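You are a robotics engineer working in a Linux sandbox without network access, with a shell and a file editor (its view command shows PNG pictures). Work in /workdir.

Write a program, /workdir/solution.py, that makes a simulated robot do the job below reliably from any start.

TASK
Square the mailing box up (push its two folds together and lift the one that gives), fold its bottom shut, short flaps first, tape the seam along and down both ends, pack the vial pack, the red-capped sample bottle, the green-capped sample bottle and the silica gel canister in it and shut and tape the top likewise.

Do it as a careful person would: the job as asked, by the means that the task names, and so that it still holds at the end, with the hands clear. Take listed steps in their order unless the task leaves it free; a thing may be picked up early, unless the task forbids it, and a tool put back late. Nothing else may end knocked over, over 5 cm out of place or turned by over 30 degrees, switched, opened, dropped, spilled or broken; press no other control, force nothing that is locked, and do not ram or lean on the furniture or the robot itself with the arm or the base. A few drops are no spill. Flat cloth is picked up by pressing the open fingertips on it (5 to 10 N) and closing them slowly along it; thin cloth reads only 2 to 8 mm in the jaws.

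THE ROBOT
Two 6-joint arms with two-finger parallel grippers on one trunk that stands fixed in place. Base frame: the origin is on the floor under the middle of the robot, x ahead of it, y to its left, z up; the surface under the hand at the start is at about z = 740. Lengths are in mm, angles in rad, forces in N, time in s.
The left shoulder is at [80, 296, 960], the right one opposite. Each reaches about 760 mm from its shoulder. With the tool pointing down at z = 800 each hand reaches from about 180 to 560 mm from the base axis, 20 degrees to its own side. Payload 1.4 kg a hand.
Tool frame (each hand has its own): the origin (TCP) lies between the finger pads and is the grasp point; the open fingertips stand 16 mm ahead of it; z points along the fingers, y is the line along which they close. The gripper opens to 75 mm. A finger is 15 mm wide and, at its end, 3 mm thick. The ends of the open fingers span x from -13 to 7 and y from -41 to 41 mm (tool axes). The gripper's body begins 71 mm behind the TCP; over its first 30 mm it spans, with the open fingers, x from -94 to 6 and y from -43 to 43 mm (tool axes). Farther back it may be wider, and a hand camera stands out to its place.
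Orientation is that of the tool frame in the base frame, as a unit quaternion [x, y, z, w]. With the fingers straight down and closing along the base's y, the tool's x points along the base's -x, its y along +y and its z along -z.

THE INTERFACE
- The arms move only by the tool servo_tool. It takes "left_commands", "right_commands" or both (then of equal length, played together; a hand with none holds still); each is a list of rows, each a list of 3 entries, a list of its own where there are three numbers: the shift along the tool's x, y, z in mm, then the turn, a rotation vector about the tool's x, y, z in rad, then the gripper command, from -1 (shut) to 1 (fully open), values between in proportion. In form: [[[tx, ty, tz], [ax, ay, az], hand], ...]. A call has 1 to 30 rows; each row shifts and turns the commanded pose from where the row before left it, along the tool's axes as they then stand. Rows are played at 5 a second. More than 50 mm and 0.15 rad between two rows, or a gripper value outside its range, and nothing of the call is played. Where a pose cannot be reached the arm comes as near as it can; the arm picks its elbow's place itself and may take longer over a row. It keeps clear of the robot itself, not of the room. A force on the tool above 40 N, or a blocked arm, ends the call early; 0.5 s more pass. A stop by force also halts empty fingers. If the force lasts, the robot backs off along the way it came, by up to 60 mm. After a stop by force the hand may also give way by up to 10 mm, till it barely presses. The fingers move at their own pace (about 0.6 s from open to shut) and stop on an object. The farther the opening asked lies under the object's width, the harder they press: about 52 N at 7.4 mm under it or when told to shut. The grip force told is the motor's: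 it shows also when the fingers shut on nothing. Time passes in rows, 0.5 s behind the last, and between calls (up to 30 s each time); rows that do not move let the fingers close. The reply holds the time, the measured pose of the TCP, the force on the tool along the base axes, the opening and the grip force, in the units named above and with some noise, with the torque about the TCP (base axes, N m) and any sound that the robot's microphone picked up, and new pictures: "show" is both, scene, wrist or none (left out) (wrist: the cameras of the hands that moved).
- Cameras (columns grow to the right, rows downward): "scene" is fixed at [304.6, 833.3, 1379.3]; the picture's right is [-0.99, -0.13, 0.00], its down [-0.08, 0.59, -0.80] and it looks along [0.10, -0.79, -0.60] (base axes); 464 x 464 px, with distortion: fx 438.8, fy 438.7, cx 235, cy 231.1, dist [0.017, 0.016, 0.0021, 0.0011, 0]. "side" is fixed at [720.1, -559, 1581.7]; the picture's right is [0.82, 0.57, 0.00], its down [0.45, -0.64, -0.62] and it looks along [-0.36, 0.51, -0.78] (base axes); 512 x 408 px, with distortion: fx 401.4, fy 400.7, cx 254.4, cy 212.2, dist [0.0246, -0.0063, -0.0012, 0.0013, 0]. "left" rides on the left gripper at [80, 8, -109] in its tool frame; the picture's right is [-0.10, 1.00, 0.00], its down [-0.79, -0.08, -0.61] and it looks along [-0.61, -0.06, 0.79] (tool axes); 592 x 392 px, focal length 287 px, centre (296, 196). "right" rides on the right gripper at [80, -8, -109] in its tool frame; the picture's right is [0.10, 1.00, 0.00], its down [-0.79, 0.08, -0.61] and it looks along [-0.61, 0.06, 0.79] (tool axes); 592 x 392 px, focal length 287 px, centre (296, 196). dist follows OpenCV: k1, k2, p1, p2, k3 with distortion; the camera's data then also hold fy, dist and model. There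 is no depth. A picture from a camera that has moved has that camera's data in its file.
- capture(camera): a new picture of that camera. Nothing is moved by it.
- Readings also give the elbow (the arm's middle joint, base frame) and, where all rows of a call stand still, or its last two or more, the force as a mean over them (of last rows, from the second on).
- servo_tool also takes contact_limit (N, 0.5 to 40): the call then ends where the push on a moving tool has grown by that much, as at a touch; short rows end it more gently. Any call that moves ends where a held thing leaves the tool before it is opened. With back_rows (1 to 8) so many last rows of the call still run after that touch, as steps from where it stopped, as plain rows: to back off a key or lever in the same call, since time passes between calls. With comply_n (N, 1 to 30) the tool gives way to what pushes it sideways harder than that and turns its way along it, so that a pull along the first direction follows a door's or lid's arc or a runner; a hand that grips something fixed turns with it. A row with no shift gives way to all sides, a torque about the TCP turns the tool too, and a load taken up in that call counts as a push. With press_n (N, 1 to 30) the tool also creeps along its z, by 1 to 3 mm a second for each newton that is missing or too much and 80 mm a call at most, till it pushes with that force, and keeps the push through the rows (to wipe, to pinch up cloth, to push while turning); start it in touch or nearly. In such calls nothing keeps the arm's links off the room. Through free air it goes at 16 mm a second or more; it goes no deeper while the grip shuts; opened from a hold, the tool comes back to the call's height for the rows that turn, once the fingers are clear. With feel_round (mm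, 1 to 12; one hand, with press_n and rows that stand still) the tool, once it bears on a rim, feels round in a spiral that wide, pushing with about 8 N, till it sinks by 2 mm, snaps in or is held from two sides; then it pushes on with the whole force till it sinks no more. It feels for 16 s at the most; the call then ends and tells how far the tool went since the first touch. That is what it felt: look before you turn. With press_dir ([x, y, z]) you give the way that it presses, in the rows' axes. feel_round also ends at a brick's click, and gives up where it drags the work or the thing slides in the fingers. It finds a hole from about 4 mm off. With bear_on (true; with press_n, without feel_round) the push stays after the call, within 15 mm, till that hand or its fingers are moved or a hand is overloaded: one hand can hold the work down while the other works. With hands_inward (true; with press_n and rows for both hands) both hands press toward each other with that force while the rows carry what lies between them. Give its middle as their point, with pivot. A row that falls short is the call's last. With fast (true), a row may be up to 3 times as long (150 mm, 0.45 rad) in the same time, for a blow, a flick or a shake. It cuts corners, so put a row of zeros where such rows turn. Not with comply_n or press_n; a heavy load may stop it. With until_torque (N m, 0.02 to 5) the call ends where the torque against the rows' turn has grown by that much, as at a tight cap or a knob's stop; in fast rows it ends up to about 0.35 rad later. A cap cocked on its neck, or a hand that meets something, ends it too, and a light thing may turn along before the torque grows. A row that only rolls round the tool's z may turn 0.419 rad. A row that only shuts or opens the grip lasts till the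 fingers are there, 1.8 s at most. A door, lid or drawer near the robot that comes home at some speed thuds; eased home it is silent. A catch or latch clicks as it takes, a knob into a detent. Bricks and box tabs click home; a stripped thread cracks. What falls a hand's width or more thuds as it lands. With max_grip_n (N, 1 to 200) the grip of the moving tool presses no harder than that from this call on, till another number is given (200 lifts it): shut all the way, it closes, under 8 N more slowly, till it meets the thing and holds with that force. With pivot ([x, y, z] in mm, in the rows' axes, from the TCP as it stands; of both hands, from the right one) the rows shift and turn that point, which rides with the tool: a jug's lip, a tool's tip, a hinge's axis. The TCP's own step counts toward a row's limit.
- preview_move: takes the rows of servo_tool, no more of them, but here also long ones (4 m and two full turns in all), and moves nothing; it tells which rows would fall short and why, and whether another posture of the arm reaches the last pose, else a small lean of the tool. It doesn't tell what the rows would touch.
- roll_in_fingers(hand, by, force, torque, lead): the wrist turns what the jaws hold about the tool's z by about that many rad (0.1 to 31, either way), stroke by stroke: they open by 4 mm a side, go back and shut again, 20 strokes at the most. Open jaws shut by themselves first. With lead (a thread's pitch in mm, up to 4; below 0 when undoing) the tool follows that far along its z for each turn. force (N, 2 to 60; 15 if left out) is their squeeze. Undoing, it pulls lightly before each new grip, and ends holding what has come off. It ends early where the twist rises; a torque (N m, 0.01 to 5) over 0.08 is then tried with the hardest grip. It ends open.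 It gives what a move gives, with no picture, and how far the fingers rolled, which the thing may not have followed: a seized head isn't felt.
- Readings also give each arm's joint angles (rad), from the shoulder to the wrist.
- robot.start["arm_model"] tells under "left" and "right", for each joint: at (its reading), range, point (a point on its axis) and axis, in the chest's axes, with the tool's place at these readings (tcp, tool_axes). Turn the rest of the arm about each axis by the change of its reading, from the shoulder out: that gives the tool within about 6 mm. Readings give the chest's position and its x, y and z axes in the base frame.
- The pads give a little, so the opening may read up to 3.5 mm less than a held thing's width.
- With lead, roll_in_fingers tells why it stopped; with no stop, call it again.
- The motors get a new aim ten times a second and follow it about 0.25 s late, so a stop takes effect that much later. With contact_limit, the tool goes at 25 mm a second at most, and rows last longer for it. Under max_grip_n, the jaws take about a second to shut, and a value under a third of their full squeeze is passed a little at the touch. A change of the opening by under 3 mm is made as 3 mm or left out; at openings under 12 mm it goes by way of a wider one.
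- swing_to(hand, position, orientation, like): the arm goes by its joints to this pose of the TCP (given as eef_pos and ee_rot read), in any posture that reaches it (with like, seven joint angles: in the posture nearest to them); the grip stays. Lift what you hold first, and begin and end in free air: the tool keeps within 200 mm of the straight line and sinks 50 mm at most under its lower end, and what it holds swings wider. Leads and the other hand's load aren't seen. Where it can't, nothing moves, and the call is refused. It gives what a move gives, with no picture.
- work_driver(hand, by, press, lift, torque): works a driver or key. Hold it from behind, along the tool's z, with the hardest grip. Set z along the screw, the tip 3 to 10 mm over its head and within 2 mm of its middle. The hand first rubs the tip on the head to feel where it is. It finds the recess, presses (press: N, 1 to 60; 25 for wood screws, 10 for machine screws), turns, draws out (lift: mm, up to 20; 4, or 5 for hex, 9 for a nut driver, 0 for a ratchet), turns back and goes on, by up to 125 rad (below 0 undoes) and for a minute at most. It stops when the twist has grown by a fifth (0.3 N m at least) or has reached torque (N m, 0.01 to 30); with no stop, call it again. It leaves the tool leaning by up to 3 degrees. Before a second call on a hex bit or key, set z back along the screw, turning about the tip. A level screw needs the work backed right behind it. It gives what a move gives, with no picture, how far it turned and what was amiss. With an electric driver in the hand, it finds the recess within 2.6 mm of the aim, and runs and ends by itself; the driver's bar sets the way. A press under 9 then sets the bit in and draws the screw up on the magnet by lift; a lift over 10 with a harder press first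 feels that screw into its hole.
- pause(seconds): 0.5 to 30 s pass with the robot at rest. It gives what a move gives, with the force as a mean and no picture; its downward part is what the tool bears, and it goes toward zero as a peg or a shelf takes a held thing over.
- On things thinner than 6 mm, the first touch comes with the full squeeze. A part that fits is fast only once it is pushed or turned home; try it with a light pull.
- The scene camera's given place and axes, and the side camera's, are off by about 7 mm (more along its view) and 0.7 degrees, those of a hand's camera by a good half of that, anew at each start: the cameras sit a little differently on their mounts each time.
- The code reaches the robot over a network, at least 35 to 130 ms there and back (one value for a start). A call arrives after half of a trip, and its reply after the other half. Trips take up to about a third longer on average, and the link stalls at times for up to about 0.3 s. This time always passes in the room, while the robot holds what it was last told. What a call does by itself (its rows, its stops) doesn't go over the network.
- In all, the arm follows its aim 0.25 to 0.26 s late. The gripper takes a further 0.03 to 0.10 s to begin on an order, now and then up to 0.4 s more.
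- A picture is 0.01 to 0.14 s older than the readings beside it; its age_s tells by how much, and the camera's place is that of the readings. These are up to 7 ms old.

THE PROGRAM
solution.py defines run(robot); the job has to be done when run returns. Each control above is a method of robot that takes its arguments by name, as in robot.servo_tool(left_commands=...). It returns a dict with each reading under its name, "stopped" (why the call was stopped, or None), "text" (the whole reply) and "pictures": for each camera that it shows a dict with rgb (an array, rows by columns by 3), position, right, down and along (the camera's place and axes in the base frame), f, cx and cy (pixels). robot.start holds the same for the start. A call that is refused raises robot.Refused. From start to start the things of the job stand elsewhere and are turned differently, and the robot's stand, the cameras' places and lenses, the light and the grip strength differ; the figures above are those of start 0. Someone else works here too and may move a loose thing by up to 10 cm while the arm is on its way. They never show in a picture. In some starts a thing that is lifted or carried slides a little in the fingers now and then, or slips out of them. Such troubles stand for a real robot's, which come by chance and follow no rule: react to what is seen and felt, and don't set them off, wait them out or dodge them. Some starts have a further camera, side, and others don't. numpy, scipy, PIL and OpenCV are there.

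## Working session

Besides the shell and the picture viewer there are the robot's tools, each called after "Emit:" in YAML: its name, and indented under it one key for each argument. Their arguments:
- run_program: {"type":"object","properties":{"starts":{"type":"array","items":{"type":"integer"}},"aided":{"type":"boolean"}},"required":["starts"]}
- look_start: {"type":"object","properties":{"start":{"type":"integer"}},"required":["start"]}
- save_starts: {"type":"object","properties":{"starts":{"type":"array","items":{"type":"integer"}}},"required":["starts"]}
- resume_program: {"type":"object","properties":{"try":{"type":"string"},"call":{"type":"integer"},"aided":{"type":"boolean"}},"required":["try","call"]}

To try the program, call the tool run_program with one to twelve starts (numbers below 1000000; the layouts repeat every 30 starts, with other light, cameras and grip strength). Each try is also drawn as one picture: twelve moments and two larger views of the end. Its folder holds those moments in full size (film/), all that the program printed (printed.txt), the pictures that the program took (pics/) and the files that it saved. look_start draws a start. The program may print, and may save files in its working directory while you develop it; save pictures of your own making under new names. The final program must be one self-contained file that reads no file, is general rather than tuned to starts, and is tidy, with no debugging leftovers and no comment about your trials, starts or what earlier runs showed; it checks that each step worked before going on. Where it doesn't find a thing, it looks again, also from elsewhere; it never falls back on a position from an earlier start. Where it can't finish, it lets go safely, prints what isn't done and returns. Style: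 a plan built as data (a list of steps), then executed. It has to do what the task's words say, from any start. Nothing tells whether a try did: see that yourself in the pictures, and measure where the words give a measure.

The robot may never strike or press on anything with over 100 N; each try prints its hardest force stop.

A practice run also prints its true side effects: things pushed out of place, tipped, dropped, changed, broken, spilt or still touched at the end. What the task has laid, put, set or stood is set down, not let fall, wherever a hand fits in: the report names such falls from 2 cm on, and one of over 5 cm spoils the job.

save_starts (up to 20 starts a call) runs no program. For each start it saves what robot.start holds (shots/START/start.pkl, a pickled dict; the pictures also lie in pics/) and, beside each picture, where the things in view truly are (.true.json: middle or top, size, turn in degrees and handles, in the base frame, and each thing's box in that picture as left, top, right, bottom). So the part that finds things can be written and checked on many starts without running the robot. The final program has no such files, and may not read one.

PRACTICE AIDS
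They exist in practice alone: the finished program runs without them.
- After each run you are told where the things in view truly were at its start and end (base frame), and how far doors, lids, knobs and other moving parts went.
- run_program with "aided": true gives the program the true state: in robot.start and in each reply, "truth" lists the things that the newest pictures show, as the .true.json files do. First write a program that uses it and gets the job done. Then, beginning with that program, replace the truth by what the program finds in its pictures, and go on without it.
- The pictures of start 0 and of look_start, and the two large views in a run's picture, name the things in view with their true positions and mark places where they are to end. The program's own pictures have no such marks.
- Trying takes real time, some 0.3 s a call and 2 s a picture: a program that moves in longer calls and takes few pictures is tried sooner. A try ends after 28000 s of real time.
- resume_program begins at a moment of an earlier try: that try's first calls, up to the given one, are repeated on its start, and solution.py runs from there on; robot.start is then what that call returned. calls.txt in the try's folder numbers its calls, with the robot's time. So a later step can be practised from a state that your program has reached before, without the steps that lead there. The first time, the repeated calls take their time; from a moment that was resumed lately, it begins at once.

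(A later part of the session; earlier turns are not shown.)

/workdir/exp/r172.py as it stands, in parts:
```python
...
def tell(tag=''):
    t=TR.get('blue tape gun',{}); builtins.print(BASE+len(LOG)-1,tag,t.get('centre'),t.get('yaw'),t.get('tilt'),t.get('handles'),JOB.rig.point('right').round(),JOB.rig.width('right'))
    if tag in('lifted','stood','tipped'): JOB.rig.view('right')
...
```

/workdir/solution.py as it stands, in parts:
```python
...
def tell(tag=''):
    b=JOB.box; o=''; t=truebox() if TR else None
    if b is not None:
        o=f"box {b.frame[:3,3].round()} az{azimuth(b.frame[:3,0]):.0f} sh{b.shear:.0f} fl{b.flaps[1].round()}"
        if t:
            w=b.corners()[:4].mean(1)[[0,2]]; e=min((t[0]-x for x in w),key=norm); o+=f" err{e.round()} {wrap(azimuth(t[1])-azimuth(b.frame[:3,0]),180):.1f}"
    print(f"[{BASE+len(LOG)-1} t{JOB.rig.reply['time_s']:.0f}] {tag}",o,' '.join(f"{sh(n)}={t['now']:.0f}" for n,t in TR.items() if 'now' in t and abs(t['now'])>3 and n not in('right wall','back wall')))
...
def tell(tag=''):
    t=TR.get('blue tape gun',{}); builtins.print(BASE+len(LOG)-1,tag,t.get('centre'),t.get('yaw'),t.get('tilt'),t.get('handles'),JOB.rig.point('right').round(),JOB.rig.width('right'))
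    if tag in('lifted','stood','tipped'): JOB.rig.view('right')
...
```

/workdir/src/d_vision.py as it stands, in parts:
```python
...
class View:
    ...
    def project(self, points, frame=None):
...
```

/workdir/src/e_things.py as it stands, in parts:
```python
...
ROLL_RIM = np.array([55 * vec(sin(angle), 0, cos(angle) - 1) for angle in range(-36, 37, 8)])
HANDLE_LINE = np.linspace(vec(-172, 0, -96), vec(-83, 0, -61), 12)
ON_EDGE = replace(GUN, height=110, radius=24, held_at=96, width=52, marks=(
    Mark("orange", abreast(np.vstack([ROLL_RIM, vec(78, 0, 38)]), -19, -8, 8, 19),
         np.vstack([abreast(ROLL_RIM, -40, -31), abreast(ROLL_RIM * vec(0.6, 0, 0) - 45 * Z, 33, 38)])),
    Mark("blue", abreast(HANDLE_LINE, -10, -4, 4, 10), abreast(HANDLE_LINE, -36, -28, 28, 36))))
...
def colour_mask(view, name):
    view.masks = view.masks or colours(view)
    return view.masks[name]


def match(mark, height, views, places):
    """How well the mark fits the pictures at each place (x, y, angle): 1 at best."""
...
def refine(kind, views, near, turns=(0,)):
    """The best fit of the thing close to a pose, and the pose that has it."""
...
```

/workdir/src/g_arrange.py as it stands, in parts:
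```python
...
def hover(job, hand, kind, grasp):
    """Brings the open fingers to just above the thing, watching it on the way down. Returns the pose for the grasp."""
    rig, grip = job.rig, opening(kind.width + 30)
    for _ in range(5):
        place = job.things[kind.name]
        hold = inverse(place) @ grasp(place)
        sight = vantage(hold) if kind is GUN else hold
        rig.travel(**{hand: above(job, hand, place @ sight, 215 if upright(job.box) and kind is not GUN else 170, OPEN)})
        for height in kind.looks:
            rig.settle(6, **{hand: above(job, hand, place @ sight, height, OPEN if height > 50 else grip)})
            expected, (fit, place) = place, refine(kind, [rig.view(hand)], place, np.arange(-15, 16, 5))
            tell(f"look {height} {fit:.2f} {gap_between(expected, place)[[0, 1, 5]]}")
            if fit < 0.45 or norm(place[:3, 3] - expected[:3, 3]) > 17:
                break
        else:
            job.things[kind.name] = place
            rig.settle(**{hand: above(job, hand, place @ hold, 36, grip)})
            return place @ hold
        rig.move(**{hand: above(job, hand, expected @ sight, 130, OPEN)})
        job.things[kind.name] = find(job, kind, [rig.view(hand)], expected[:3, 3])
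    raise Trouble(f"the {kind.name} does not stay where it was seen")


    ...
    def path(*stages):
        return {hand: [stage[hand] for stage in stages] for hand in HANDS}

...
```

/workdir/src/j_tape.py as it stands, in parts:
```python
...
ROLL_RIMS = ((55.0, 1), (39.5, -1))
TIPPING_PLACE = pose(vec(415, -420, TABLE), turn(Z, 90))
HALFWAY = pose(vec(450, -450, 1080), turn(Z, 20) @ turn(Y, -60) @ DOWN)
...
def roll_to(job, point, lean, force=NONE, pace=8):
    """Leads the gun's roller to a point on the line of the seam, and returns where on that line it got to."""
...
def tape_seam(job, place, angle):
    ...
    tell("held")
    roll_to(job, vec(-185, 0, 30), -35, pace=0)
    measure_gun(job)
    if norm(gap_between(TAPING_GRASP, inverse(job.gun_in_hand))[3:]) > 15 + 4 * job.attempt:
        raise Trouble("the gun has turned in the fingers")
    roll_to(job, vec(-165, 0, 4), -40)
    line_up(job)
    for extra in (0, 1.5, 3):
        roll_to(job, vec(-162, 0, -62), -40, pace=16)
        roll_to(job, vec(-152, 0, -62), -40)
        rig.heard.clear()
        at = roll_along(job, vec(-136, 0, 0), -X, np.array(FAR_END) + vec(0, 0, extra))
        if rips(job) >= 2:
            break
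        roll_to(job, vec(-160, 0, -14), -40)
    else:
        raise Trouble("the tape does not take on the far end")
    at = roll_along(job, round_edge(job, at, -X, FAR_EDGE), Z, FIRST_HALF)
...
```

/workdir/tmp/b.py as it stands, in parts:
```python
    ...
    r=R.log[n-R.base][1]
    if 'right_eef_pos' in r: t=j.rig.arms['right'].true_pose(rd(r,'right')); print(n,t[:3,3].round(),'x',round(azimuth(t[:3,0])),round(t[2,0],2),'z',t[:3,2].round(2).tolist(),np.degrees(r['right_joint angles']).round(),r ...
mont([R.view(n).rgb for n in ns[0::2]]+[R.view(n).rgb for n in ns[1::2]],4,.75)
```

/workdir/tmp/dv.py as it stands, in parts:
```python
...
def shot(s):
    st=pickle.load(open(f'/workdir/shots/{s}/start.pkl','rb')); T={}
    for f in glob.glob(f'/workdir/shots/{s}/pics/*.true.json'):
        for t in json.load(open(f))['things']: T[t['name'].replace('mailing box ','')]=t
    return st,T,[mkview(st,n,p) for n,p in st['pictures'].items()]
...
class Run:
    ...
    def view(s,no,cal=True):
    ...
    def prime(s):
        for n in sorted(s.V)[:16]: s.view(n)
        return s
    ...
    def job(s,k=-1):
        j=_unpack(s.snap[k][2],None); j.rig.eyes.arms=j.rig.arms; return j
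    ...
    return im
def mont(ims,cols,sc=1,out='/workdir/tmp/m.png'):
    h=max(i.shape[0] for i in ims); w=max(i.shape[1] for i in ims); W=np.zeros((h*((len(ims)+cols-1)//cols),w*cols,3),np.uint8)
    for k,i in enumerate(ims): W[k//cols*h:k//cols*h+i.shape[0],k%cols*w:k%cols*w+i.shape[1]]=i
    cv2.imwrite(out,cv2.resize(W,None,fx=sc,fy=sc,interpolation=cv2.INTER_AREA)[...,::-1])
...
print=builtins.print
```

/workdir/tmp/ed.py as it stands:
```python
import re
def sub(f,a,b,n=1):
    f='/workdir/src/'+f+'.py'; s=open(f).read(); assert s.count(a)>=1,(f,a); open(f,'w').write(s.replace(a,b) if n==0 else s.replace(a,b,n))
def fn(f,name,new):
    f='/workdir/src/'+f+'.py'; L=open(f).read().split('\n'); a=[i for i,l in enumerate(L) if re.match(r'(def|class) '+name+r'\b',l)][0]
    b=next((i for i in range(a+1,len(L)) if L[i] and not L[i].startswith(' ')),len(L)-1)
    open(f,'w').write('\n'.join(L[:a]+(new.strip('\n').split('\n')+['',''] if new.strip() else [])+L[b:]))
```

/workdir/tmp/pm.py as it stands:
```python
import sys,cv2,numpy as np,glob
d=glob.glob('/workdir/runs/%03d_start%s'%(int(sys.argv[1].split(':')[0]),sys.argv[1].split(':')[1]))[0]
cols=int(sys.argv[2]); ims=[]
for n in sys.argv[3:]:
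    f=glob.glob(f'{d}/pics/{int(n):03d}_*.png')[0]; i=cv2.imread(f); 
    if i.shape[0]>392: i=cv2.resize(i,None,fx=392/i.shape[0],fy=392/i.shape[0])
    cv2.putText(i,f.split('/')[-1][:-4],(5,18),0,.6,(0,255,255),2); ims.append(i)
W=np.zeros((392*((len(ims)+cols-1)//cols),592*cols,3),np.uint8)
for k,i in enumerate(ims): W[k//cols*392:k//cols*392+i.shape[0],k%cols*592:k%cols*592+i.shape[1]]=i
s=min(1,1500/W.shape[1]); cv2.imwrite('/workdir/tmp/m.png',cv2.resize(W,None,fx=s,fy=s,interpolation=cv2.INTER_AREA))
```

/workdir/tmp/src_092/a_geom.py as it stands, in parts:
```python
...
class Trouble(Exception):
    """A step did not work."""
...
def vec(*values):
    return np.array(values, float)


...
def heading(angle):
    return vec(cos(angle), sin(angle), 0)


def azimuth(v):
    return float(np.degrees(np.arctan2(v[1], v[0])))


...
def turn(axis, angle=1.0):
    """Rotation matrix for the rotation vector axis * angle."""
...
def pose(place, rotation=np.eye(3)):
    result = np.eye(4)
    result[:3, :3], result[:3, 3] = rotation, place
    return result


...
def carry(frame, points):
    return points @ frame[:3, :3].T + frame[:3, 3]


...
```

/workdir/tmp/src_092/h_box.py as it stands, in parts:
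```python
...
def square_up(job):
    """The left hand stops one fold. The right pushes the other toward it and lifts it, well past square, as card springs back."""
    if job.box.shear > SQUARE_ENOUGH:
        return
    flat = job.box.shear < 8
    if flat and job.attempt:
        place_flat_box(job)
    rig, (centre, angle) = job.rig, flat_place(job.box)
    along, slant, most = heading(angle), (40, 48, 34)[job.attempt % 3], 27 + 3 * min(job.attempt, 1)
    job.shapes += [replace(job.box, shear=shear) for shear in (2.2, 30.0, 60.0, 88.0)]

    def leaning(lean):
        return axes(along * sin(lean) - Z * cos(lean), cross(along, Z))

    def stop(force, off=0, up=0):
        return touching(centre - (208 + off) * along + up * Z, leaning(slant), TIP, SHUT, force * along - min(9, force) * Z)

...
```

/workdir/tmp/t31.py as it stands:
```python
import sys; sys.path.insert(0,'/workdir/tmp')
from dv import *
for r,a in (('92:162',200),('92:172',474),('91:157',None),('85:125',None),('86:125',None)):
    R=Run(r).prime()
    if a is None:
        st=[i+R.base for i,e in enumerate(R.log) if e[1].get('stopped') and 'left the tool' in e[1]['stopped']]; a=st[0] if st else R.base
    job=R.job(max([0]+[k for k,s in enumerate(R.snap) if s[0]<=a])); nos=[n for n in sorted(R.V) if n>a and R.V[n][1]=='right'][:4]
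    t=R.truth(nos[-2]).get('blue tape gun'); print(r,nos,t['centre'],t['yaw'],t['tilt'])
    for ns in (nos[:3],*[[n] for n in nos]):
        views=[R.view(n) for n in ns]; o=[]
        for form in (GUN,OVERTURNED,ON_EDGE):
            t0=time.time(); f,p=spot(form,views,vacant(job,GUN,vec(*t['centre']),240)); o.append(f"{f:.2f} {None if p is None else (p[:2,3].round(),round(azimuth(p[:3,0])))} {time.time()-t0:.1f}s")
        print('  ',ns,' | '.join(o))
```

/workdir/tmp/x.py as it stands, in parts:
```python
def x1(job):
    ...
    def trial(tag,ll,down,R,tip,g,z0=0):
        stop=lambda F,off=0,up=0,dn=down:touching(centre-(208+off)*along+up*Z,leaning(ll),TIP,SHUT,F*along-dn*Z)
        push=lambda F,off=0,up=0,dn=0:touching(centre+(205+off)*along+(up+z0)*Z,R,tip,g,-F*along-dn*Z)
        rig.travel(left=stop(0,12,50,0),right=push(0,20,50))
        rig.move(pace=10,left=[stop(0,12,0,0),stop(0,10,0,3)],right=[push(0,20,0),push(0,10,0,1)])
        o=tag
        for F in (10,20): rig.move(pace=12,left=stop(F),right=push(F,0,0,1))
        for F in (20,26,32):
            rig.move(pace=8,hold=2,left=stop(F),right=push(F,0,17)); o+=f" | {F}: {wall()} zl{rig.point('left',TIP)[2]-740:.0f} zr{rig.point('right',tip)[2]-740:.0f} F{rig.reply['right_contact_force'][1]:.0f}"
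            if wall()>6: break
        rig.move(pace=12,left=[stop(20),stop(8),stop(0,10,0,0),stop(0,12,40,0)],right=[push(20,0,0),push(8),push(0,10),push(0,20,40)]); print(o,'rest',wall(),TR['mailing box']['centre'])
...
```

```bash
cd /workdir && sed -i 's/TIPPING_PLACE/BESIDE_REST/g' src/j_tape.py && grep -n "BESIDE_REST" src/*.py | cut -c1-120; python3 - <<'E'
import sys; sys.path.insert(0,'/workdir/tmp')
from dv import *
R=Run('94:172')
for i,e in enumerate(R.log):
    n=i+R.base
    if 556<=n<=586 and e[0]!='capture':
        T={t['name'].replace('mailing box ',''):t for t in e[1].get('truth') or []}; g=T.get('blue tape gun'); b=T.get('mailing box')
        print(n,e[1].get('right_eef_pos'),e[1].get('right_contact_force'),g and (g['centre'],g['tilt']),b and (b['centre'],b['yaw']),[l[6:40] for l in e[1].get('text','').split('\n') if l.startswith('heard')])
print(R.files)
E
```

```text
src/j_tape.py:9:BESIDE_REST = pose(vec(415, -420, TABLE), turn(Z, 90))
src/j_tape.py:134:    set_down(job, "right", ON_EDGE, BESIDE_REST @ holds[0])
src/j_tape.py:136:    push = [Goal(BESIDE_REST @ shifted(holds[0], vec(0, -out, up)), OPEN) for out, up in ((0, 45), (0,
556 [456.4, -450.2, 1073.0] [1.4, 0.1, -3.5] ([424.0, -479.0, 1024.0], 61) ([502.0, -80.0, 792.0], -58.0) []
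557 [456.4, -450.3, 1073.0] [1.0, -0.2, -3.5] ([424.0, -479.0, 1024.0], 61) ([502.0, -80.0, 792.0], -58.0) []
558 [619.0, -408.2, 1017.7] [-5.5, 3.0, -4.5] ([595.0, -394.0, 961.0], 90) ([502.0, -80.0, 792.0], -58.0) []
560 [613.8, -401.0, 983.5] [0.1, 0.0, -3.8] ([587.0, -384.0, 929.0], 90) ([502.0, -80.0, 792.0], -58.0) []
562 [622.5, -402.4, 938.5] [-1.1, -0.7, 0.5] ([578.0, -348.0, 832.0], 87) ([501.0, -80.0, 792.0], -58.0) []
563 [621.7, -402.3, 938.1] [2.7, -4.0, 0.4] ([577.0, -349.0, 832.0], 86) ([501.0, -80.0, 792.0], -58.0) [' rip']
564 [618.0, -396.7, 943.3] [4.6, -6.0, 0.1] ([575.0, -347.0, 835.0], 86) ([501.0, -80.0, 792.0], -58.0) []
565 [632.8, -403.7, 931.7] [0.4, -0.9, 0.3] ([579.0, -351.0, 829.0], 84) ([501.0, -80.0, 792.0], -58.0) []
566 [629.2, -407.5, 932.1] [4.0, -3.1, -4.3] ([574.0, -355.0, 829.0], 83) ([501.0, -80.0, 792.0], -58.0) []
567 [624.7, -406.5, 944.7] [3.8, -2.3, -4.8] ([571.0, -356.0, 840.0], 83) ([501.0, -80.0, 792.0], -58.0) []
568 [622.1, -405.6, 960.5] [3.0, -3.0, -5.0] ([570.0, -355.0, 855.0], 83) ([501.0, -80.0, 792.0], -58.0) []
569 [616.9, -405.9, 958.5] [2.0, -2.4, -4.5] ([570.0, -354.0, 851.0], 84) ([501.0, -80.0, 792.0], -58.0) []
570 [623.7, -406.4, 934.1] [-1.6, -1.8, 1.3] ([576.0, -351.0, 829.0], 85) ([501.0, -80.0, 792.0], -58.0) []
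571 [622.1, -405.5, 935.0] [3.3, -3.4, 1.2] ([576.0, -351.0, 830.0], 85) ([501.0, -80.0, 792.0], -58.0) []
572 [617.4, -396.5, 943.2] [3.8, -7.3, 0.6] ([574.0, -348.0, 835.0], 85) ([501.0, -80.0, 792.0], -58.0) []
573 [633.0, -401.6, 931.8] [1.8, -3.1, 0.6] ([579.0, -350.0, 829.0], 84) ([501.0, -80.0, 792.0], -58.0) []
574 [627.7, -404.7, 932.9] [3.1, -2.5, -4.1] ([573.0, -354.0, 829.0], 83) ([501.0, -80.0, 792.0], -58.0) []
575 [623.7, -403.6, 943.2] [4.4, -3.8, -4.3] ([570.0, -355.0, 838.0], 83) ([501.0, -80.0, 792.0], -58.0) []
576 [621.5, -402.8, 959.6] [4.2, -4.5, -4.9] ([570.0, -354.0, 853.0], 84) ([501.0, -80.0, 792.0], -58.0) []
577 [617.6, -405.5, 955.4] [0.1, -0.4, -4.2] ([570.0, -353.0, 848.0], 84) ([501.0, -80.0, 792.0], -58.0) []
578 [623.6, -407.1, 933.3] [-3.0, -0.1, 1.9] ([575.0, -352.0, 829.0], 85) ([501.0, -80.0, 792.0], -58.0) []
579 [621.9, -406.0, 934.6] [2.3, -4.1, 0.8] ([575.0, -351.0, 830.0], 85) ([501.0, -80.0, 792.0], -58.0) []
580 [616.2, -396.7, 942.5] [5.3, -8.9, 1.9] ([572.0, -348.0, 835.0], 85) ([501.0, -79.0, 792.0], -58.0) []
581 [630.9, -400.0, 932.5] [5.8, -5.0, -0.7] ([576.0, -351.0, 829.0], 83) ([501.0, -79.0, 792.0], -58.0) []
582 [626.7, -401.9, 933.8] [5.6, -4.8, -4.6] ([572.0, -354.0, 829.0], 83) ([501.0, -79.0, 792.0], -58.0) []
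583 [622.3, -401.2, 942.9] [4.8, -5.3, -4.8] ([569.0, -354.0, 837.0], 82) ([501.0, -79.0, 792.0], -58.0) []
584 [619.7, -399.9, 959.6] [4.3, -5.8, -5.2] ([568.0, -353.0, 852.0], 83) ([501.0, -79.0, 792.0], -58.0) []
585 [617.5, -404.0, 955.7] [1.7, -2.1, -5.7] ([569.0, -353.0, 848.0], 83) ([501.0, -79.0, 792.0], -58.0) []
586 [523.3, -531.0, 935.4] [-4.7, 2.1, -2.0] ([538.0, -426.0, 789.0], 90) ([501.0, -79.0, 792.0], -58.0) [' snap']
{483: '/workdir/runs/094_start172/pics/536_scene.png', 484: '/workdir/runs/094_start172/pics/537_left.png', 486: '/workdir/runs/094_start172/pics/539_right.png', 488: '/workdir/runs/094_start172/pics/541_right.png', 490: '/workdir/runs/094_start172/pics/543_right.png', 493: '/workdir/runs/094_start172/pics/546_right.png', 507: '/workdir/runs/094_start172/pics/560_scene.png', 508: '/workdir/runs/094_start172/pics/561_left.png', 510: '/workdir/runs/094_start172/pics/563_right.png', 512: '/workdir/runs/094_start172/pics/565_right.png', 514: '/workdir/runs/094_start172/pics/567_right.png', 517: '/workdir/runs/094_start172/pics/570_right.png', 523: '/workdir/runs/094_start172/pics/576_right.png', 532: '/workdir/runs/094_start172/pics/585_right.png', 534: '/workdir/runs/094_start172/pics/588_right.png', 536: '/workdir/runs/094_start172/pics/590_right.png', 538: '/workdir/runs/094_start172/pics/592_right.png', 540: '/workdir/runs/094_start172/pics/594_right.png', 543: '/workdir/runs/094_start172/pics/597_right.png', 549: '/workdir/runs/094_start172/pics/603_right.png', 559: '/workdir/runs/094_start172/pics/613_right.png', 561: '/workdir/runs/094_start172/pics/615_left.png', 588: '/workdir/runs/094_start172/pics/643_right.png', 590: '/workdir/runs/094_start172/pics/645_right.png', 592: '/workdir/runs/094_start172/pics/647_right.png', 595: '/workdir/runs/094_start172/pics/650_right.png',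 597: '/workdir/runs/094_start172/pics/652_right.png', 599: '/workdir/runs/094_start172/pics/655_right.png', 602: '/workdir/runs/094_start172/pics/658_right.png', 604: '/workdir/runs/094_start172/pics/660_right.png', 606: '/workdir/runs/094_start172/pics/662_right.png', 609: '/workdir/runs/094_start172/pics/665_right.png', 611: '/workdir/runs/094_start172/pics/667_right.png', 613: '/workdir/runs/094_start172/pics/669_right.png', 616: '/workdir/runs/094_start172/pics/672_right.png', 618: '/workdir/runs/094_start172/pics/674_right.png', 620: '/workdir/runs/094_start172/pics/676_right.png', 639: '/workdir/runs/094_start172/pics/696_scene.png', 640: '/workdir/runs/094_start172/pics/697_side.png'}
```

```bash
cd /workdir && cat > tmp/t33.py <<'E'
import sys; sys.path.insert(0,'/workdir/tmp')
from dv import *
R=Run(sys.argv[1]); a=[s[0] for s in R.snap if s[1]=='top: tape the seam'][0]
for i,e in enumerate(R.log):
    n=i+R.base
    if a+17<=n<=a+30 and e[0]!='capture':
        T={t['name'].replace('mailing box ',''):t for t in e[1].get('truth') or []}; g=T.get('blue tape gun'); b=T.get('mailing box')
        print(n,e[1].get('right_eef_pos'),e[1].get('right_contact_force'),g and (g['centre'],g['tilt']),b and (b['centre'],b['yaw']),[l[6:40] for l in e[1].get('text','').split('\n') if l.startswith('heard')])
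E
python3 tmp/t33.py 92:171; python3 tmp/pm.py 94:172 3 570 603 613 615 560 643
```

```text
507 [456.5, -447.2, 1073.7] [1.4, -0.3, -4.1] ([425.0, -479.0, 1026.0], 60) ([489.0, -90.0, 792.0], -60.0) []
508 [595.5, -421.5, 1018.6] [2.2, -1.6, -2.9] ([575.0, -405.0, 965.0], 91) ([489.0, -90.0, 792.0], -60.0) []
510 [589.5, -410.1, 977.3] [-0.8, 0.8, -3.9] ([564.0, -391.0, 925.0], 88) ([489.0, -90.0, 792.0], -60.0) []
512 [593.2, -404.0, 910.8] [1.6, 0.1, -3.1] ([567.0, -385.0, 859.0], 88) ([489.0, -90.0, 792.0], -60.0) []
513 [587.5, -395.3, 901.3] [1.6, -1.4, -5.4] ([561.0, -376.0, 850.0], 87) ([489.0, -90.0, 792.0], -60.0) []
514 [580.3, -382.3, 910.7] [2.3, -3.9, -3.6] ([554.0, -364.0, 860.0], 87) ([489.0, -90.0, 792.0], -60.0) [' rip']
515 [578.1, -378.8, 914.0] [3.9, -5.9, -4.4] ([554.0, -362.0, 863.0], 88) ([489.0, -90.0, 792.0], -60.0) []
516 [578.2, -377.0, 929.6] [3.0, -4.7, -4.0] ([554.0, -361.0, 878.0], 88) ([489.0, -90.0, 792.0], -60.0) [' snap, rip']
517 [577.6, -376.6, 944.4] [2.3, -5.2, -6.4] ([553.0, -361.0, 893.0], 88) ([489.0, -89.0, 792.0], -60.0) [' rip']
518 [578.3, -376.6, 958.6] [2.2, -4.1, -5.7] ([553.0, -361.0, 907.0], 87) ([489.0, -89.0, 792.0], -60.0) [' rip']
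519 [573.9, -366.3, 976.9] [2.4, -2.2, -4.8] ([547.0, -349.0, 926.0], 87) ([489.0, -89.0, 792.0], -60.0) [' rip']
520 [556.4, -337.9, 1007.0] [1.8, -2.5, 1.5] ([536.0, -331.0, 953.0], 87) ([489.0, -89.0, 792.0], -60.0) []
```

View /workdir/tmp/m.png

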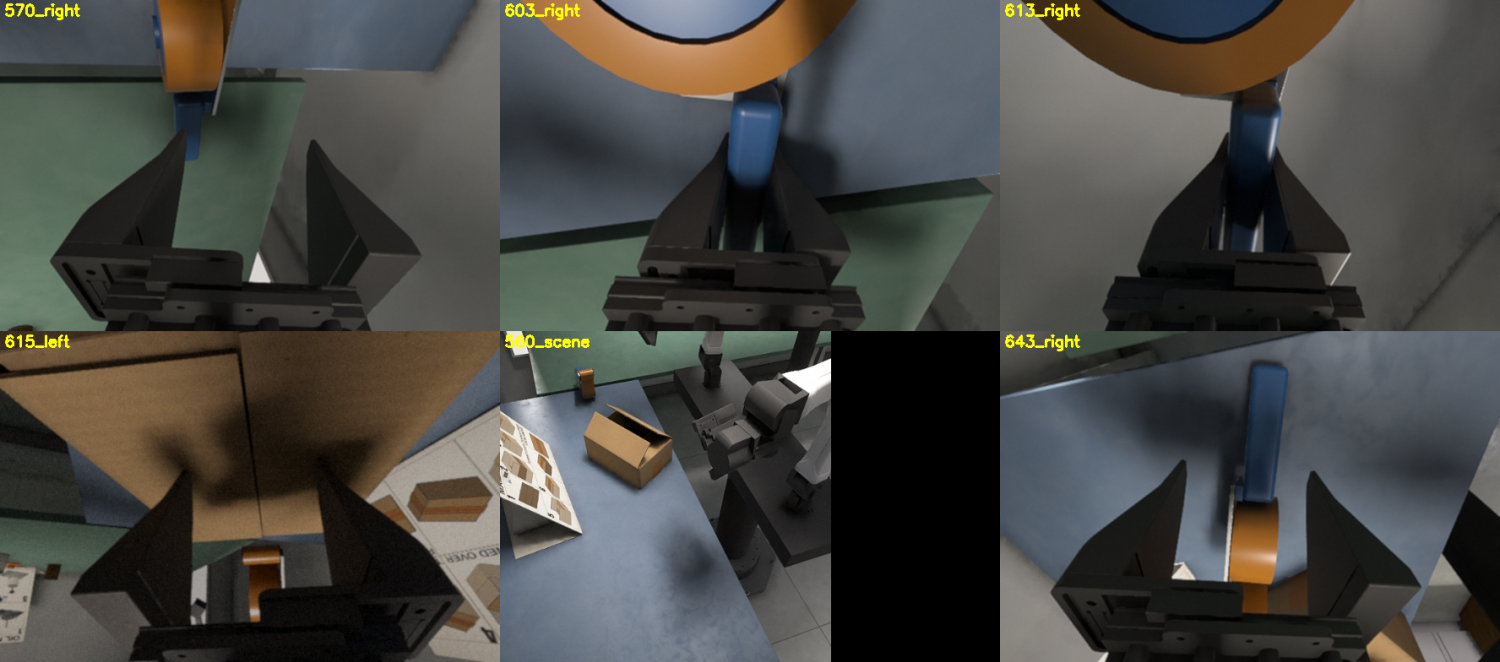

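```bash
cd /workdir && grep -h "^  -162 -62" runs/092*/dev.txt runs/091*/dev.txt runs/085*/dev.txt | awk '{print $6,$7,$8,$9}' | tr -d '[]' | awk '{print $3}' | sort -n | tr '\n' ' '; echo; python3 - <<'E'
import sys; sys.path.insert(0,'/workdir/tmp')
from dv import *
ims=[]
for r,n,c,a in (('94:172',517,(501,-577),91),('94:172',493,(491,-579),91),('93:162',218,(462,-558),84)):
    R=Run(r).prime(); v=R.view(n); p=pose(vec(*c,740)+35*heading(a),turn(Z,a)); f,q=refine(ON_EDGE,[v],p,np.arange(-15,16,5))
    print(f,q[:3,3],azimuth(q[:3,0]),p[:3,3],[match(m,850,[v],np.array([[*q[:2,3],azimuth(q[:3,0])]])).round(2) for m in ON_EDGE.marks])
    im=v.rgb.copy()
    for m in ON_EDGE.marks:
        for P,col in ((m.inside,(0,255,0)),(m.outside,(255,0,0))):
            for u in v.project(carry(q,P+110*Z)): cv2.circle(im,tuple(u.round().astype(int)),1,col,-1)
    ims+= [im,(np.dstack([colour_mask(v,'orange'),v.free*.3,colour_mask(v,'blue')])*255).astype(np.uint8)]
mont(ims,2,0.9)
E
```

```text
-61. -60. -60. -59. -58. -58. -58. -58. -58. -57. -57. -57. -57. -57. -57. -57. -57. -57. -57. -57. -57. -56. -56. -56. -56. -56. -56. -56. -56. -56. -56. -56. -56. -56. -56. -56. -55. -55. -55. -55. -55. -55. -55. -55. -54. -54. 
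0.47715066701190667 [ 503.6 -541.3  740. ] 82.32163742690058 [ 500.4 -542.   740. ] [array([0.9]), array([0.])]
0.47714983950704365 [ 493.7 -544.3  740. ] 84.25112881806078 [ 490.4 -544.   740. ] [array([0.9]), array([0.])]
0.9739705966351746 [ 468.8 -521.5  740. ] 83.05 [ 465.7 -523.2  740. ] [array([0.9]), array([0.9])]
```

View /workdir/tmp/m.png

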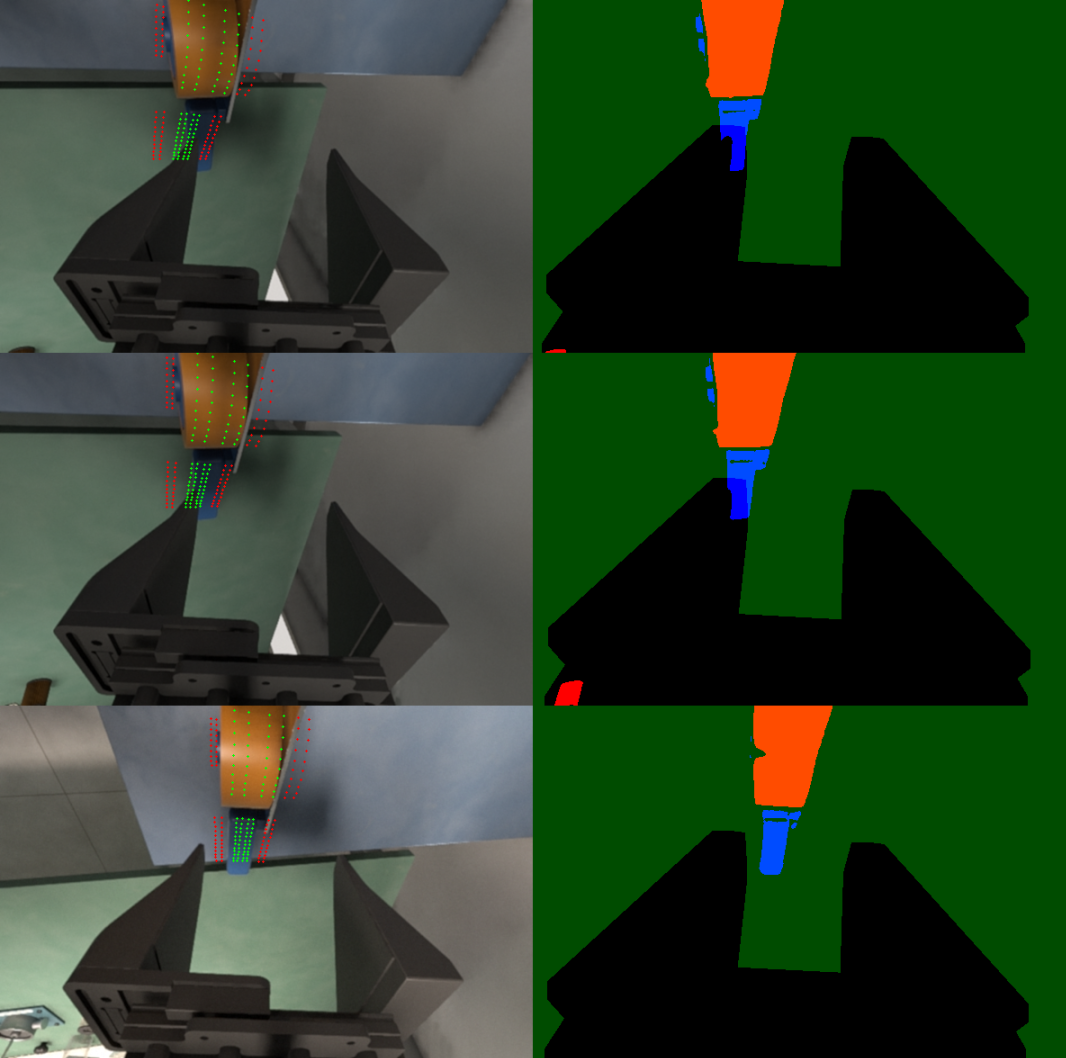

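```bash
cd /workdir && cat > tmp/e1.py <<'E'
import sys; sys.path.insert(0,'/workdir/tmp')
from ed import *
sub('e_things','np.linspace(vec(-172, 0, -96), vec(-83, 0, -61), 12)','np.linspace(vec(-160, 0, -91), vec(-70, 0, -56), 12)')
sub('g_arrange','if fit < 0.45 or','if fit < 0.4 or')
sub('j_tape','''        roll_to(job, vec(-162, 0, -62), -40, pace=16)
''','''        if roll_to(job, vec(-162, 0, -62), -40, pace=16)[2] > -42:
            raise Trouble("the gun has slid in the fingers and meets the table")
''')
sub('h_box','(40, 48, 34)[job.attempt % 3]','(40, 34, 48)[job.attempt % 3]')
E
python3 tmp/e1.py; python3 tmp/t31.py | grep -E "^(92|91|85)|, .*, .*\] 0" | head -8; ls -d runs/*start28 runs/*start58 runs/*start118 runs/*start148 shots/28 2>/dev/null
```

```text
92:162 [211, 213, 215, 217] [462.0, -558.0, 788.0] 84.0 90
   [211, 213, 215] 0.50 None 3.3s | 0.50 None 3.9s | 0.85 (array([ 466., -525.]), 83) 4.1s
92:172 [486, 488, 490, 492] [491.0, -579.0, 789.0] 91.0 90
   [486, 488, 490] 0.50 None 3.2s | 0.50 None 5.5s | 0.79 (array([ 495., -543.]), 92) 3.8s
91:157 [533, 535, 537, 540] [541.0, -504.0, 769.0] 100.0 0
   [533, 535, 537] 0.83 (array([ 525., -471.]), 101) 3.6s | 0.50 None 4.3s | 0.53 (array([ 511., -506.]), 122) 3.4s
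85:125 [224, 226, 228, 230] [578.0, -556.0, 767.0] 133.0 176
   [224, 226, 228] 0.50 None 1.9s | 0.91 (array([ 584., -516.]), 133) 3.2s | 0.50 None 3.8s
runs/065_start28
runs/079_start58
shots/28
```

Emit:
look_start:
  start: 28

```text
time_s: 0.0
left_eef_pos: [302.2, 300.5, 1013.5]
left_ee_rot: [0.003, 1.0, 0.003, -0.009]
left_contact_force: [-0.3, 0.1, -0.3]
left_ft_torque: [0.03, 0.03, 0.02]
left_width: 74.9
left_grip_force: 0.0
left_joint angles: [0.003, 0.077, 0.0, 1.614, 1.468, 1.576, -0.003]
left_elbow: [100.2, 300.0, 1223.0]
right_eef_pos: [252.4, -301.0, 1015.0]
right_ee_rot: [-0.005, 1.0, 0.003, 0.0]
right_contact_force: [-0.2, 0.4, 0.2]
right_ft_torque: [0.0, 0.02, 0.0]
right_width: 74.9
right_grip_force: 0.2
right_joint angles: [-0.007, -0.129, 0.0, 1.806, 1.464, 1.566, -0.016]
right_elbow: [45.8, -300.0, 1222.0]
chest position: [-0.0, -0.1, 960.1]
chest axes: [[1.0, 0.0004, 0.0], [-0.0004, 1.0, 0.0], [0.0, 0.0, 1.0]]
pictures: runs/095_start28/pics/000_scene.png, runs/095_start28/pics/000_right.png, runs/095_start28/pics/000_left.png, runs/095_start28/pics/000_side.png
```

View /workdir/runs/095_start28/pics/000_side.png

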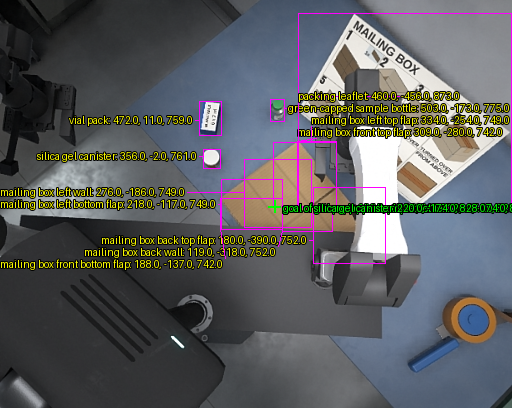

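```bash
cd /workdir && cat src/i_flaps.py src/k_pack.py; cat runs/079_start58/printed.txt | cut -c1-200; python3 - <<'E'
import sys; sys.path.insert(0,'/workdir/tmp')
from dv import *
st,T,views=shot(28)
for k,t in T.items(): print(k,t['centre'],t.get('yaw'),t.get('size'))
E
```

```text
# ---------------------------------------------------------------- folding the flaps

CREASING_PLACE = (vec(437, -152, TABLE), 114)
TAPING_PLACES = {"bottom": (vec(430, -105, TABLE), 130), "top": (vec(420, -140, TABLE), 122)}
FAR, NEAR = 0, 2
CREASE = 152


def with_flaps(box, angles):
    """The box with some of its upper flaps at new angles."""
    flaps = box.flaps.copy()
    flaps[1, list(angles)] = list(angles.values())
    return replace(box, flaps=flaps)


def stands_up(views, box, side):
    """Whether the pictures show card, outside the box's outline, where that upper flap would be if it were not folded."""
    outlines = [cv2.dilate(view.silhouette(box.corners())[0], np.ones((7, 7))).astype(np.float32) for view in views]

    def evidence(angle):
        corners, total = with_flaps(box, {side: angle}).corners()[8 + side], 0
        points = np.linspace(np.linspace(corners[0], corners[1], 8), np.linspace(corners[4], corners[5], 8), 14).reshape(-1, 3)
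        for view, outline in zip(views, outlines):
            pixels = view.project(points)
            total += ((2 * view.sample(view.tan, pixels) - 1) * view.sees(points) * (1 - view.sample(outline, pixels))).sum()
        return total

    return max(map(evidence, (0, 15, 30, 45))) > 12


def fold_short_flaps(job):
    """Both hands fold a short flap each, keeping pace so that the box stays put, and crease it far down into the box."""
    rig = job.rig
    if not stands_at(job.box, BOTTOM_PLACE, FOLDING_ANGLE, 40, 9):
        carry_box(job, FAR, BOTTOM_PLACE, FOLDING_ANGLE)
        let_flap_go(job, FAR, job.box.flaps[1, FAR])

    def way(hand, angle):
        return Z * cos(angle) - SIDE[hand] * X * sin(angle)

    def at(hand, angle, force=0.0, gap=0.0, out=0.0):
        inward, face = -SIDE[hand] * X, way(hand, angle - 90)
        lean, radius = np.interp(angle, (0, 45, 90, 135, 170), (12, 24, 38, 28, 4)), np.interp(angle, (70, 135), (67, 60))
        twist = np.interp(angle, (0, 45, 90, 135), (10, 5, -10, -5)) * (hand == "right")
        gap += 2 + (FLAP - radius) * np.tan(np.radians(max(0, 43 - lean - angle)))
        return on_box(job, -LONG / 2 * inward - 4 * Z + (radius + out) * way(hand, angle) + gap * face,
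                      turn(face, twist) @ axes(inward * sin(lean) - Z * cos(lean), -inward),
                      vec(np.interp(angle + lean, (80, 100), (-13, 7)), 0, 16), 0.2, -force * face)

    def folded(hand):
        return min(range(-10, 171, 2), key=lambda angle: norm(at(hand, angle).tool[:3, 3] - rig.point(hand)))

    def slipped(hand, angle):
        """How far the fingertip has slid toward the flap's hinge."""
        return (at(hand, angle).tool[:3, 3] - rig.point(hand)) @ job.box.frame[:3, :3] @ way(hand, angle)

    rig.travel(**{hand: at(hand, 0, 0, 35, 25) for hand in HANDS})
    rig.move(pace=12, **{hand: at(hand, 0, 0, 12) for hand in HANDS})
    aim, angles, forces, outs = 0, dict.fromkeys(HANDS, 0), dict.fromkeys(HANDS, 2.0), dict.fromkeys(HANDS, 0.0)
    for _ in range(26):
        rig.move(pace=8, hold=1, **{hand: at(hand, aim, forces[hand], out=outs[hand]) for hand in HANDS})
        for hand in HANDS:
            angles[hand] = folded(hand)
            forces[hand] = np.clip(forces[hand] + 0.18 * (aim - angles[hand]), 1, 14)
            outs[hand] = np.clip(outs[hand] + 0.6 * slipped(hand, angles[hand]), -8, 16)
        if min(angles.values()) > 84 or max(slipped(hand, angles[hand]) for hand in HANDS) > 32:
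            break
        aim = min(angles.values()) + 13
    tell(f"n{_} {angles}")
    if min(angles.values()) > 84:
        rig.move(pace=10, hold=2, **{hand: [at(hand, angle, 4) for angle in np.linspace(105, CREASE, 5)] for hand in HANDS})
        rig.pause(10)
        angles = {hand: folded(hand) for hand in HANDS}
    tell(f"reached {angles}")
    rig.move(pace=12, **{hand: [at(hand, angle, 0, 3) for angle in np.linspace(angles[hand], min(75, angles[hand]), 6)]
                         + [at(hand, min(50, angles[hand] - 20), 0, 10, 30)] for hand in HANDS})
    overlook(job, *HANDS)
    job.box = with_flaps(job.box, {1: 92, 3: 92})
    views = inspect(job, looseness(20, 8, 5, upper=(8, 0, 8, 0)))
    if min(angles.values()) < CREASE - 12 or any(stands_up(views, job.box, side) for side in (1, 3)):
        raise Trouble("a short flap did not go all the way down")


def flap_pinch(job, side, angle, back=0.0, press=0.0, up=0.0, grip=None):
    """The left hand's hold on the end of a long flap that stands at that angle."""
    inward = Y if side == FAR else -Y
    roll, lead = (turn(cross(Z, inward), a) for a in (angle, angle + 5 * (press > 0)))
    point = -SHORT / 2 * inward + roll @ vec(109, 0, 52) + up * Z
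    return on_box(job, point, lead @ axes(-X * cos(19) - Z * sin(19), -Z), back * Z, grip, -press * Z)


def pinch_long_flap(job, side):
    rig, angle = job.rig, job.box.flaps[1, side]
    rig.travel(left=flap_pinch(job, side, angle, 65, up=45, grip=0.0))
    rig.move(left=flap_pinch(job, side, angle, 55))
    rig.settle(left=flap_pinch(job, side, angle))
    pinch_card(job)


def let_flap_go(job, side, angle):
    job.rig.set_grip("left", -0.4)
    job.rig.move(pace=12, left=[flap_pinch(job, side, angle, 60), flap_pinch(job, side, angle, 65, up=60)])
    overlook(job, "left")
    job.box = with_flaps(job.box, {side: angle})
    look(job, looseness(15, 6, 5, upper=(12, 0, 12, 0)))


def carry_box(job, side, place, angle):
    """Pinches a long flap and carries the box by it to a new place, just clear of the table. The hand keeps its hold."""
    pinch_long_flap(job, side)
    start, first, path = job.box.middle, azimuth(job.box.frame[:3, 0]), []
    for part, up in ((0, 4), (0.25, 4), (0.5, 4), (0.75, 4), (1, 4), (1, 0)):
        job.box = upright_box(start + (place - start) * part, first + (angle - first) * part, job.box.flaps)
        path.append(flap_pinch(job, side, job.box.flaps[1, side], up=up))
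    job.rig.move(pace=12, swing=3.5, hold=2, left=path)
    look(job, looseness(15, 8, 5, upper=(6, 0, 6, 0)), ("right",))


def fold_long_flap(job, side, place, angle):
    """Takes the box to where the hand has room, rolls a long flap down over the short ones and creases it. It springs back half way."""
    rig = job.rig
    carry_box(job, side, place, angle)
    first = job.box.flaps[1, side]
    job.shapes += [with_flaps(job.box, {side: a}) for a in (first, 23, 46)]
    rig.move(pace=8, swing=4.5, hold=1, left=[flap_pinch(job, side, a, press=np.interp(a, (55, 78), (7, 5.5)))
                                              for a in np.linspace(first, 78, 6)])
    rig.pause(10)
    tell("rolled")
    rig.move(pace=10, hold=1, left=[flap_pinch(job, side, 60, press=3), flap_pinch(job, side, 46, press=1)])
    let_flap_go(job, side, 46)
    if job.box.flaps[1, side] < 33:
        raise Trouble("a long flap has not folded")


# ---------------------------------------------------------------- packing

FLOOR = TABLE + 7
Berth = namedtuple("Berth", "along across roll pitch", defaults=(0, 0))
Berth.__doc__ = "A place of the tool in the box. Roll leans the fingers toward the far wall, pitch toward the other hand's end."
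BERTHS = {VIALS.name: (Berth(0, -22, 14), Berth(0, -46, 14)),
          RED.name: (Berth(19, 18), Berth(20, -10)),
          GREEN.name: (Berth(-12, 37), Berth(18, 35)),
          CANISTER.name: (Berth(-37, 16, 0, 15), Berth(-18, 13, 0, 8))}


def in_box(job, hand, berth, height):
    """The tool pointing down into the box and closing across it."""
    frame = lid(job.box)
    rotation = frame[:3, :3] @ turn(X, -berth.roll) @ axes(-Z, SIDE[hand] * X) @ turn(Y, -berth.pitch)
    return pose(level(carry(frame, vec(job.mirror * berth.along, berth.across, 0)), FLOOR + height), rotation)


def look_inside(job, hand, forms):
    """Looks into the box for a thing, from one place after another. Returns its form, and its place or None."""
    for across in (0, -30, 30):
        job.rig.travel(**{hand: above(job, hand, in_box(job, hand, Berth(0, across), 0), 215, OPEN)})
        form, place = best_form(forms, [job.rig.view(hand)], vacant(job, forms[0], job.box.middle, 130), FLOOR - 2)
        if place is not None and beyond_walls(job.box, place[:3, 3]) < 0:
            tell(f"inside {across} {form.height} {carry(inverse(lid(job.box)), place[:3, 3])[:2]}")
            return form, place
    return forms[0], None


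def lower_in(job, hand, kind):
    """Brings the thing down where there is room, moves it over to its berth and stands it there."""
    rig, height = job.rig, pick(job, hand, kind)
    entry, berth = (in_box(job, hand, b, height * cos(b.roll + b.pitch) + kind.width / 2 * sin(b.roll + b.pitch))
                    for b in BERTHS[kind.name])
    rig.move(**{hand: above(job, hand, rig.tool(hand), FLOOR + height + 213 - rig.point(hand)[2])})
    rig.travel(pace=30, **{hand: above(job, hand, entry, 215)})
    check_hold(job, hand, kind)
    rig.move(pace=15, **{hand: [above(job, hand, entry, up) for up in (170, 130, 95)]})
    rig.settle(**{hand: above(job, hand, entry, 75)})
    rig.move(pace=10, **{hand: [above(job, hand, entry, up) for up in (40, 12)]})
    rig.move(pace=6, **{hand: Goal(shifted(berth, 10 * Z))})
    rig.settle(**{hand: Goal(shifted(berth, 7 * Z))})
    rig.move_on(hand, shifted(berth, 7 * Z), shifted(berth, -2 * Z), 5)
    release(job, hand, 14)
    rig.move(pace=12, **{hand: Goal(shifted(berth, (106 - height) * Z))})
    rig.move(pace=15, **{hand: [above(job, hand, in_box(job, hand, Berth(0, 0), 0), up) for up in (140, 180, 215)]})


def pack(job, kind):
    """Stands the thing near the middle of the box, where the short flaps will pass it."""
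    job.mirror = job.mirror or SIDE[nearest_hands(job.things[CANISTER.name])[0]]
    if kind.name not in job.packed:
        if grasp_pose(job, nearest_hands(job.things[kind.name])[0], kind, job.things[kind.name])[1] < LEAST_ROOM:
            set_aside(job, kind)
        hand = nearest_hands(job.things[kind.name])[0]
        lower_in(job, hand, kind)
        place = look_inside(job, hand, [kind])[1]
        if place is None:
            job.astray[kind.name] = job.box.middle
            raise Trouble(f"the {kind.name} is not to be seen in the box")
        job.things[kind.name] = place
        job.packed.add(kind.name)
        overlook(job, hand)
    look(job, looseness(15, 6, 3, upper=[5] * 4))
    itell(job, kind)


find the box and the things: the pictures of the flat box do not agree
find the box and the things: the pictures of the flat box do not agree
find the box and the things: the pictures of the flat box do not agree
find the box and the things: the pictures of the flat box do not agree
Not done: find the box and the things; make room: vial pack; make room: red-capped sample bottle; make room: green-capped sample bottle; make room: silica gel canister; slide the flat box into reach; 
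real 401 s 64 pics
mailing box [249.0, -208.0, 742.0] -140.0 [240.0, 101.0, 4.0]
vial pack [472.0, 11.0, 759.0] -5.0 [80.0, 45.0, 38.0]Traceback (most recent call last):
  File "<stdin>", line 4, in <module>
KeyError: 'centre'
```

```bash
cd /workdir
./bd final && python3 -m pyflakes solution.py 2>/dev/null; python3 - <<'E'
import ast,collections
t=ast.parse(open('/workdir/solution.py').read()); n=collections.Counter()
for x in t.body:
    if isinstance(x,(ast.FunctionDef,ast.ClassDef)): n[x.name]+=1
    if isinstance(x,ast.Assign):
        for y in x.targets:
            for z in ast.walk(y):
                if isinstance(z,ast.Name) and isinstance(z.ctx,ast.Store): n[z.id]+=1
print([k for k,v in n.items() if v>1])
used=collections.Counter(z.id for z in ast.walk(t) if isinstance(z,ast.Name) and isinstance(z.ctx,ast.Load))
print('unused',[k for k in n if not used[k]])
import builtins
stored={z.id for z in ast.walk(t) if isinstance(z,ast.Name) and isinstance(z.ctx,ast.Store)}|{a.arg for a in ast.walk(t) if isinstance(a,ast.arg)}|{x.name for x in ast.walk(t) if isinstance(x,(ast.FunctionDef,ast.ClassDef,ast.ExceptHandler))}|{(a.asname or a.name) for a in ast.walk(t) if isinstance(a,ast.alias)}
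print('undefined',[k for k in used if k not in stored and not hasattr(builtins,k)])
E
grep -c "tell(" solution.py; wc -l solution.py; rm -rf tmp/src_096; cp -r src tmp/src_096
```

```text
[]
unused []
undefined []
0
2197 solution.py
```

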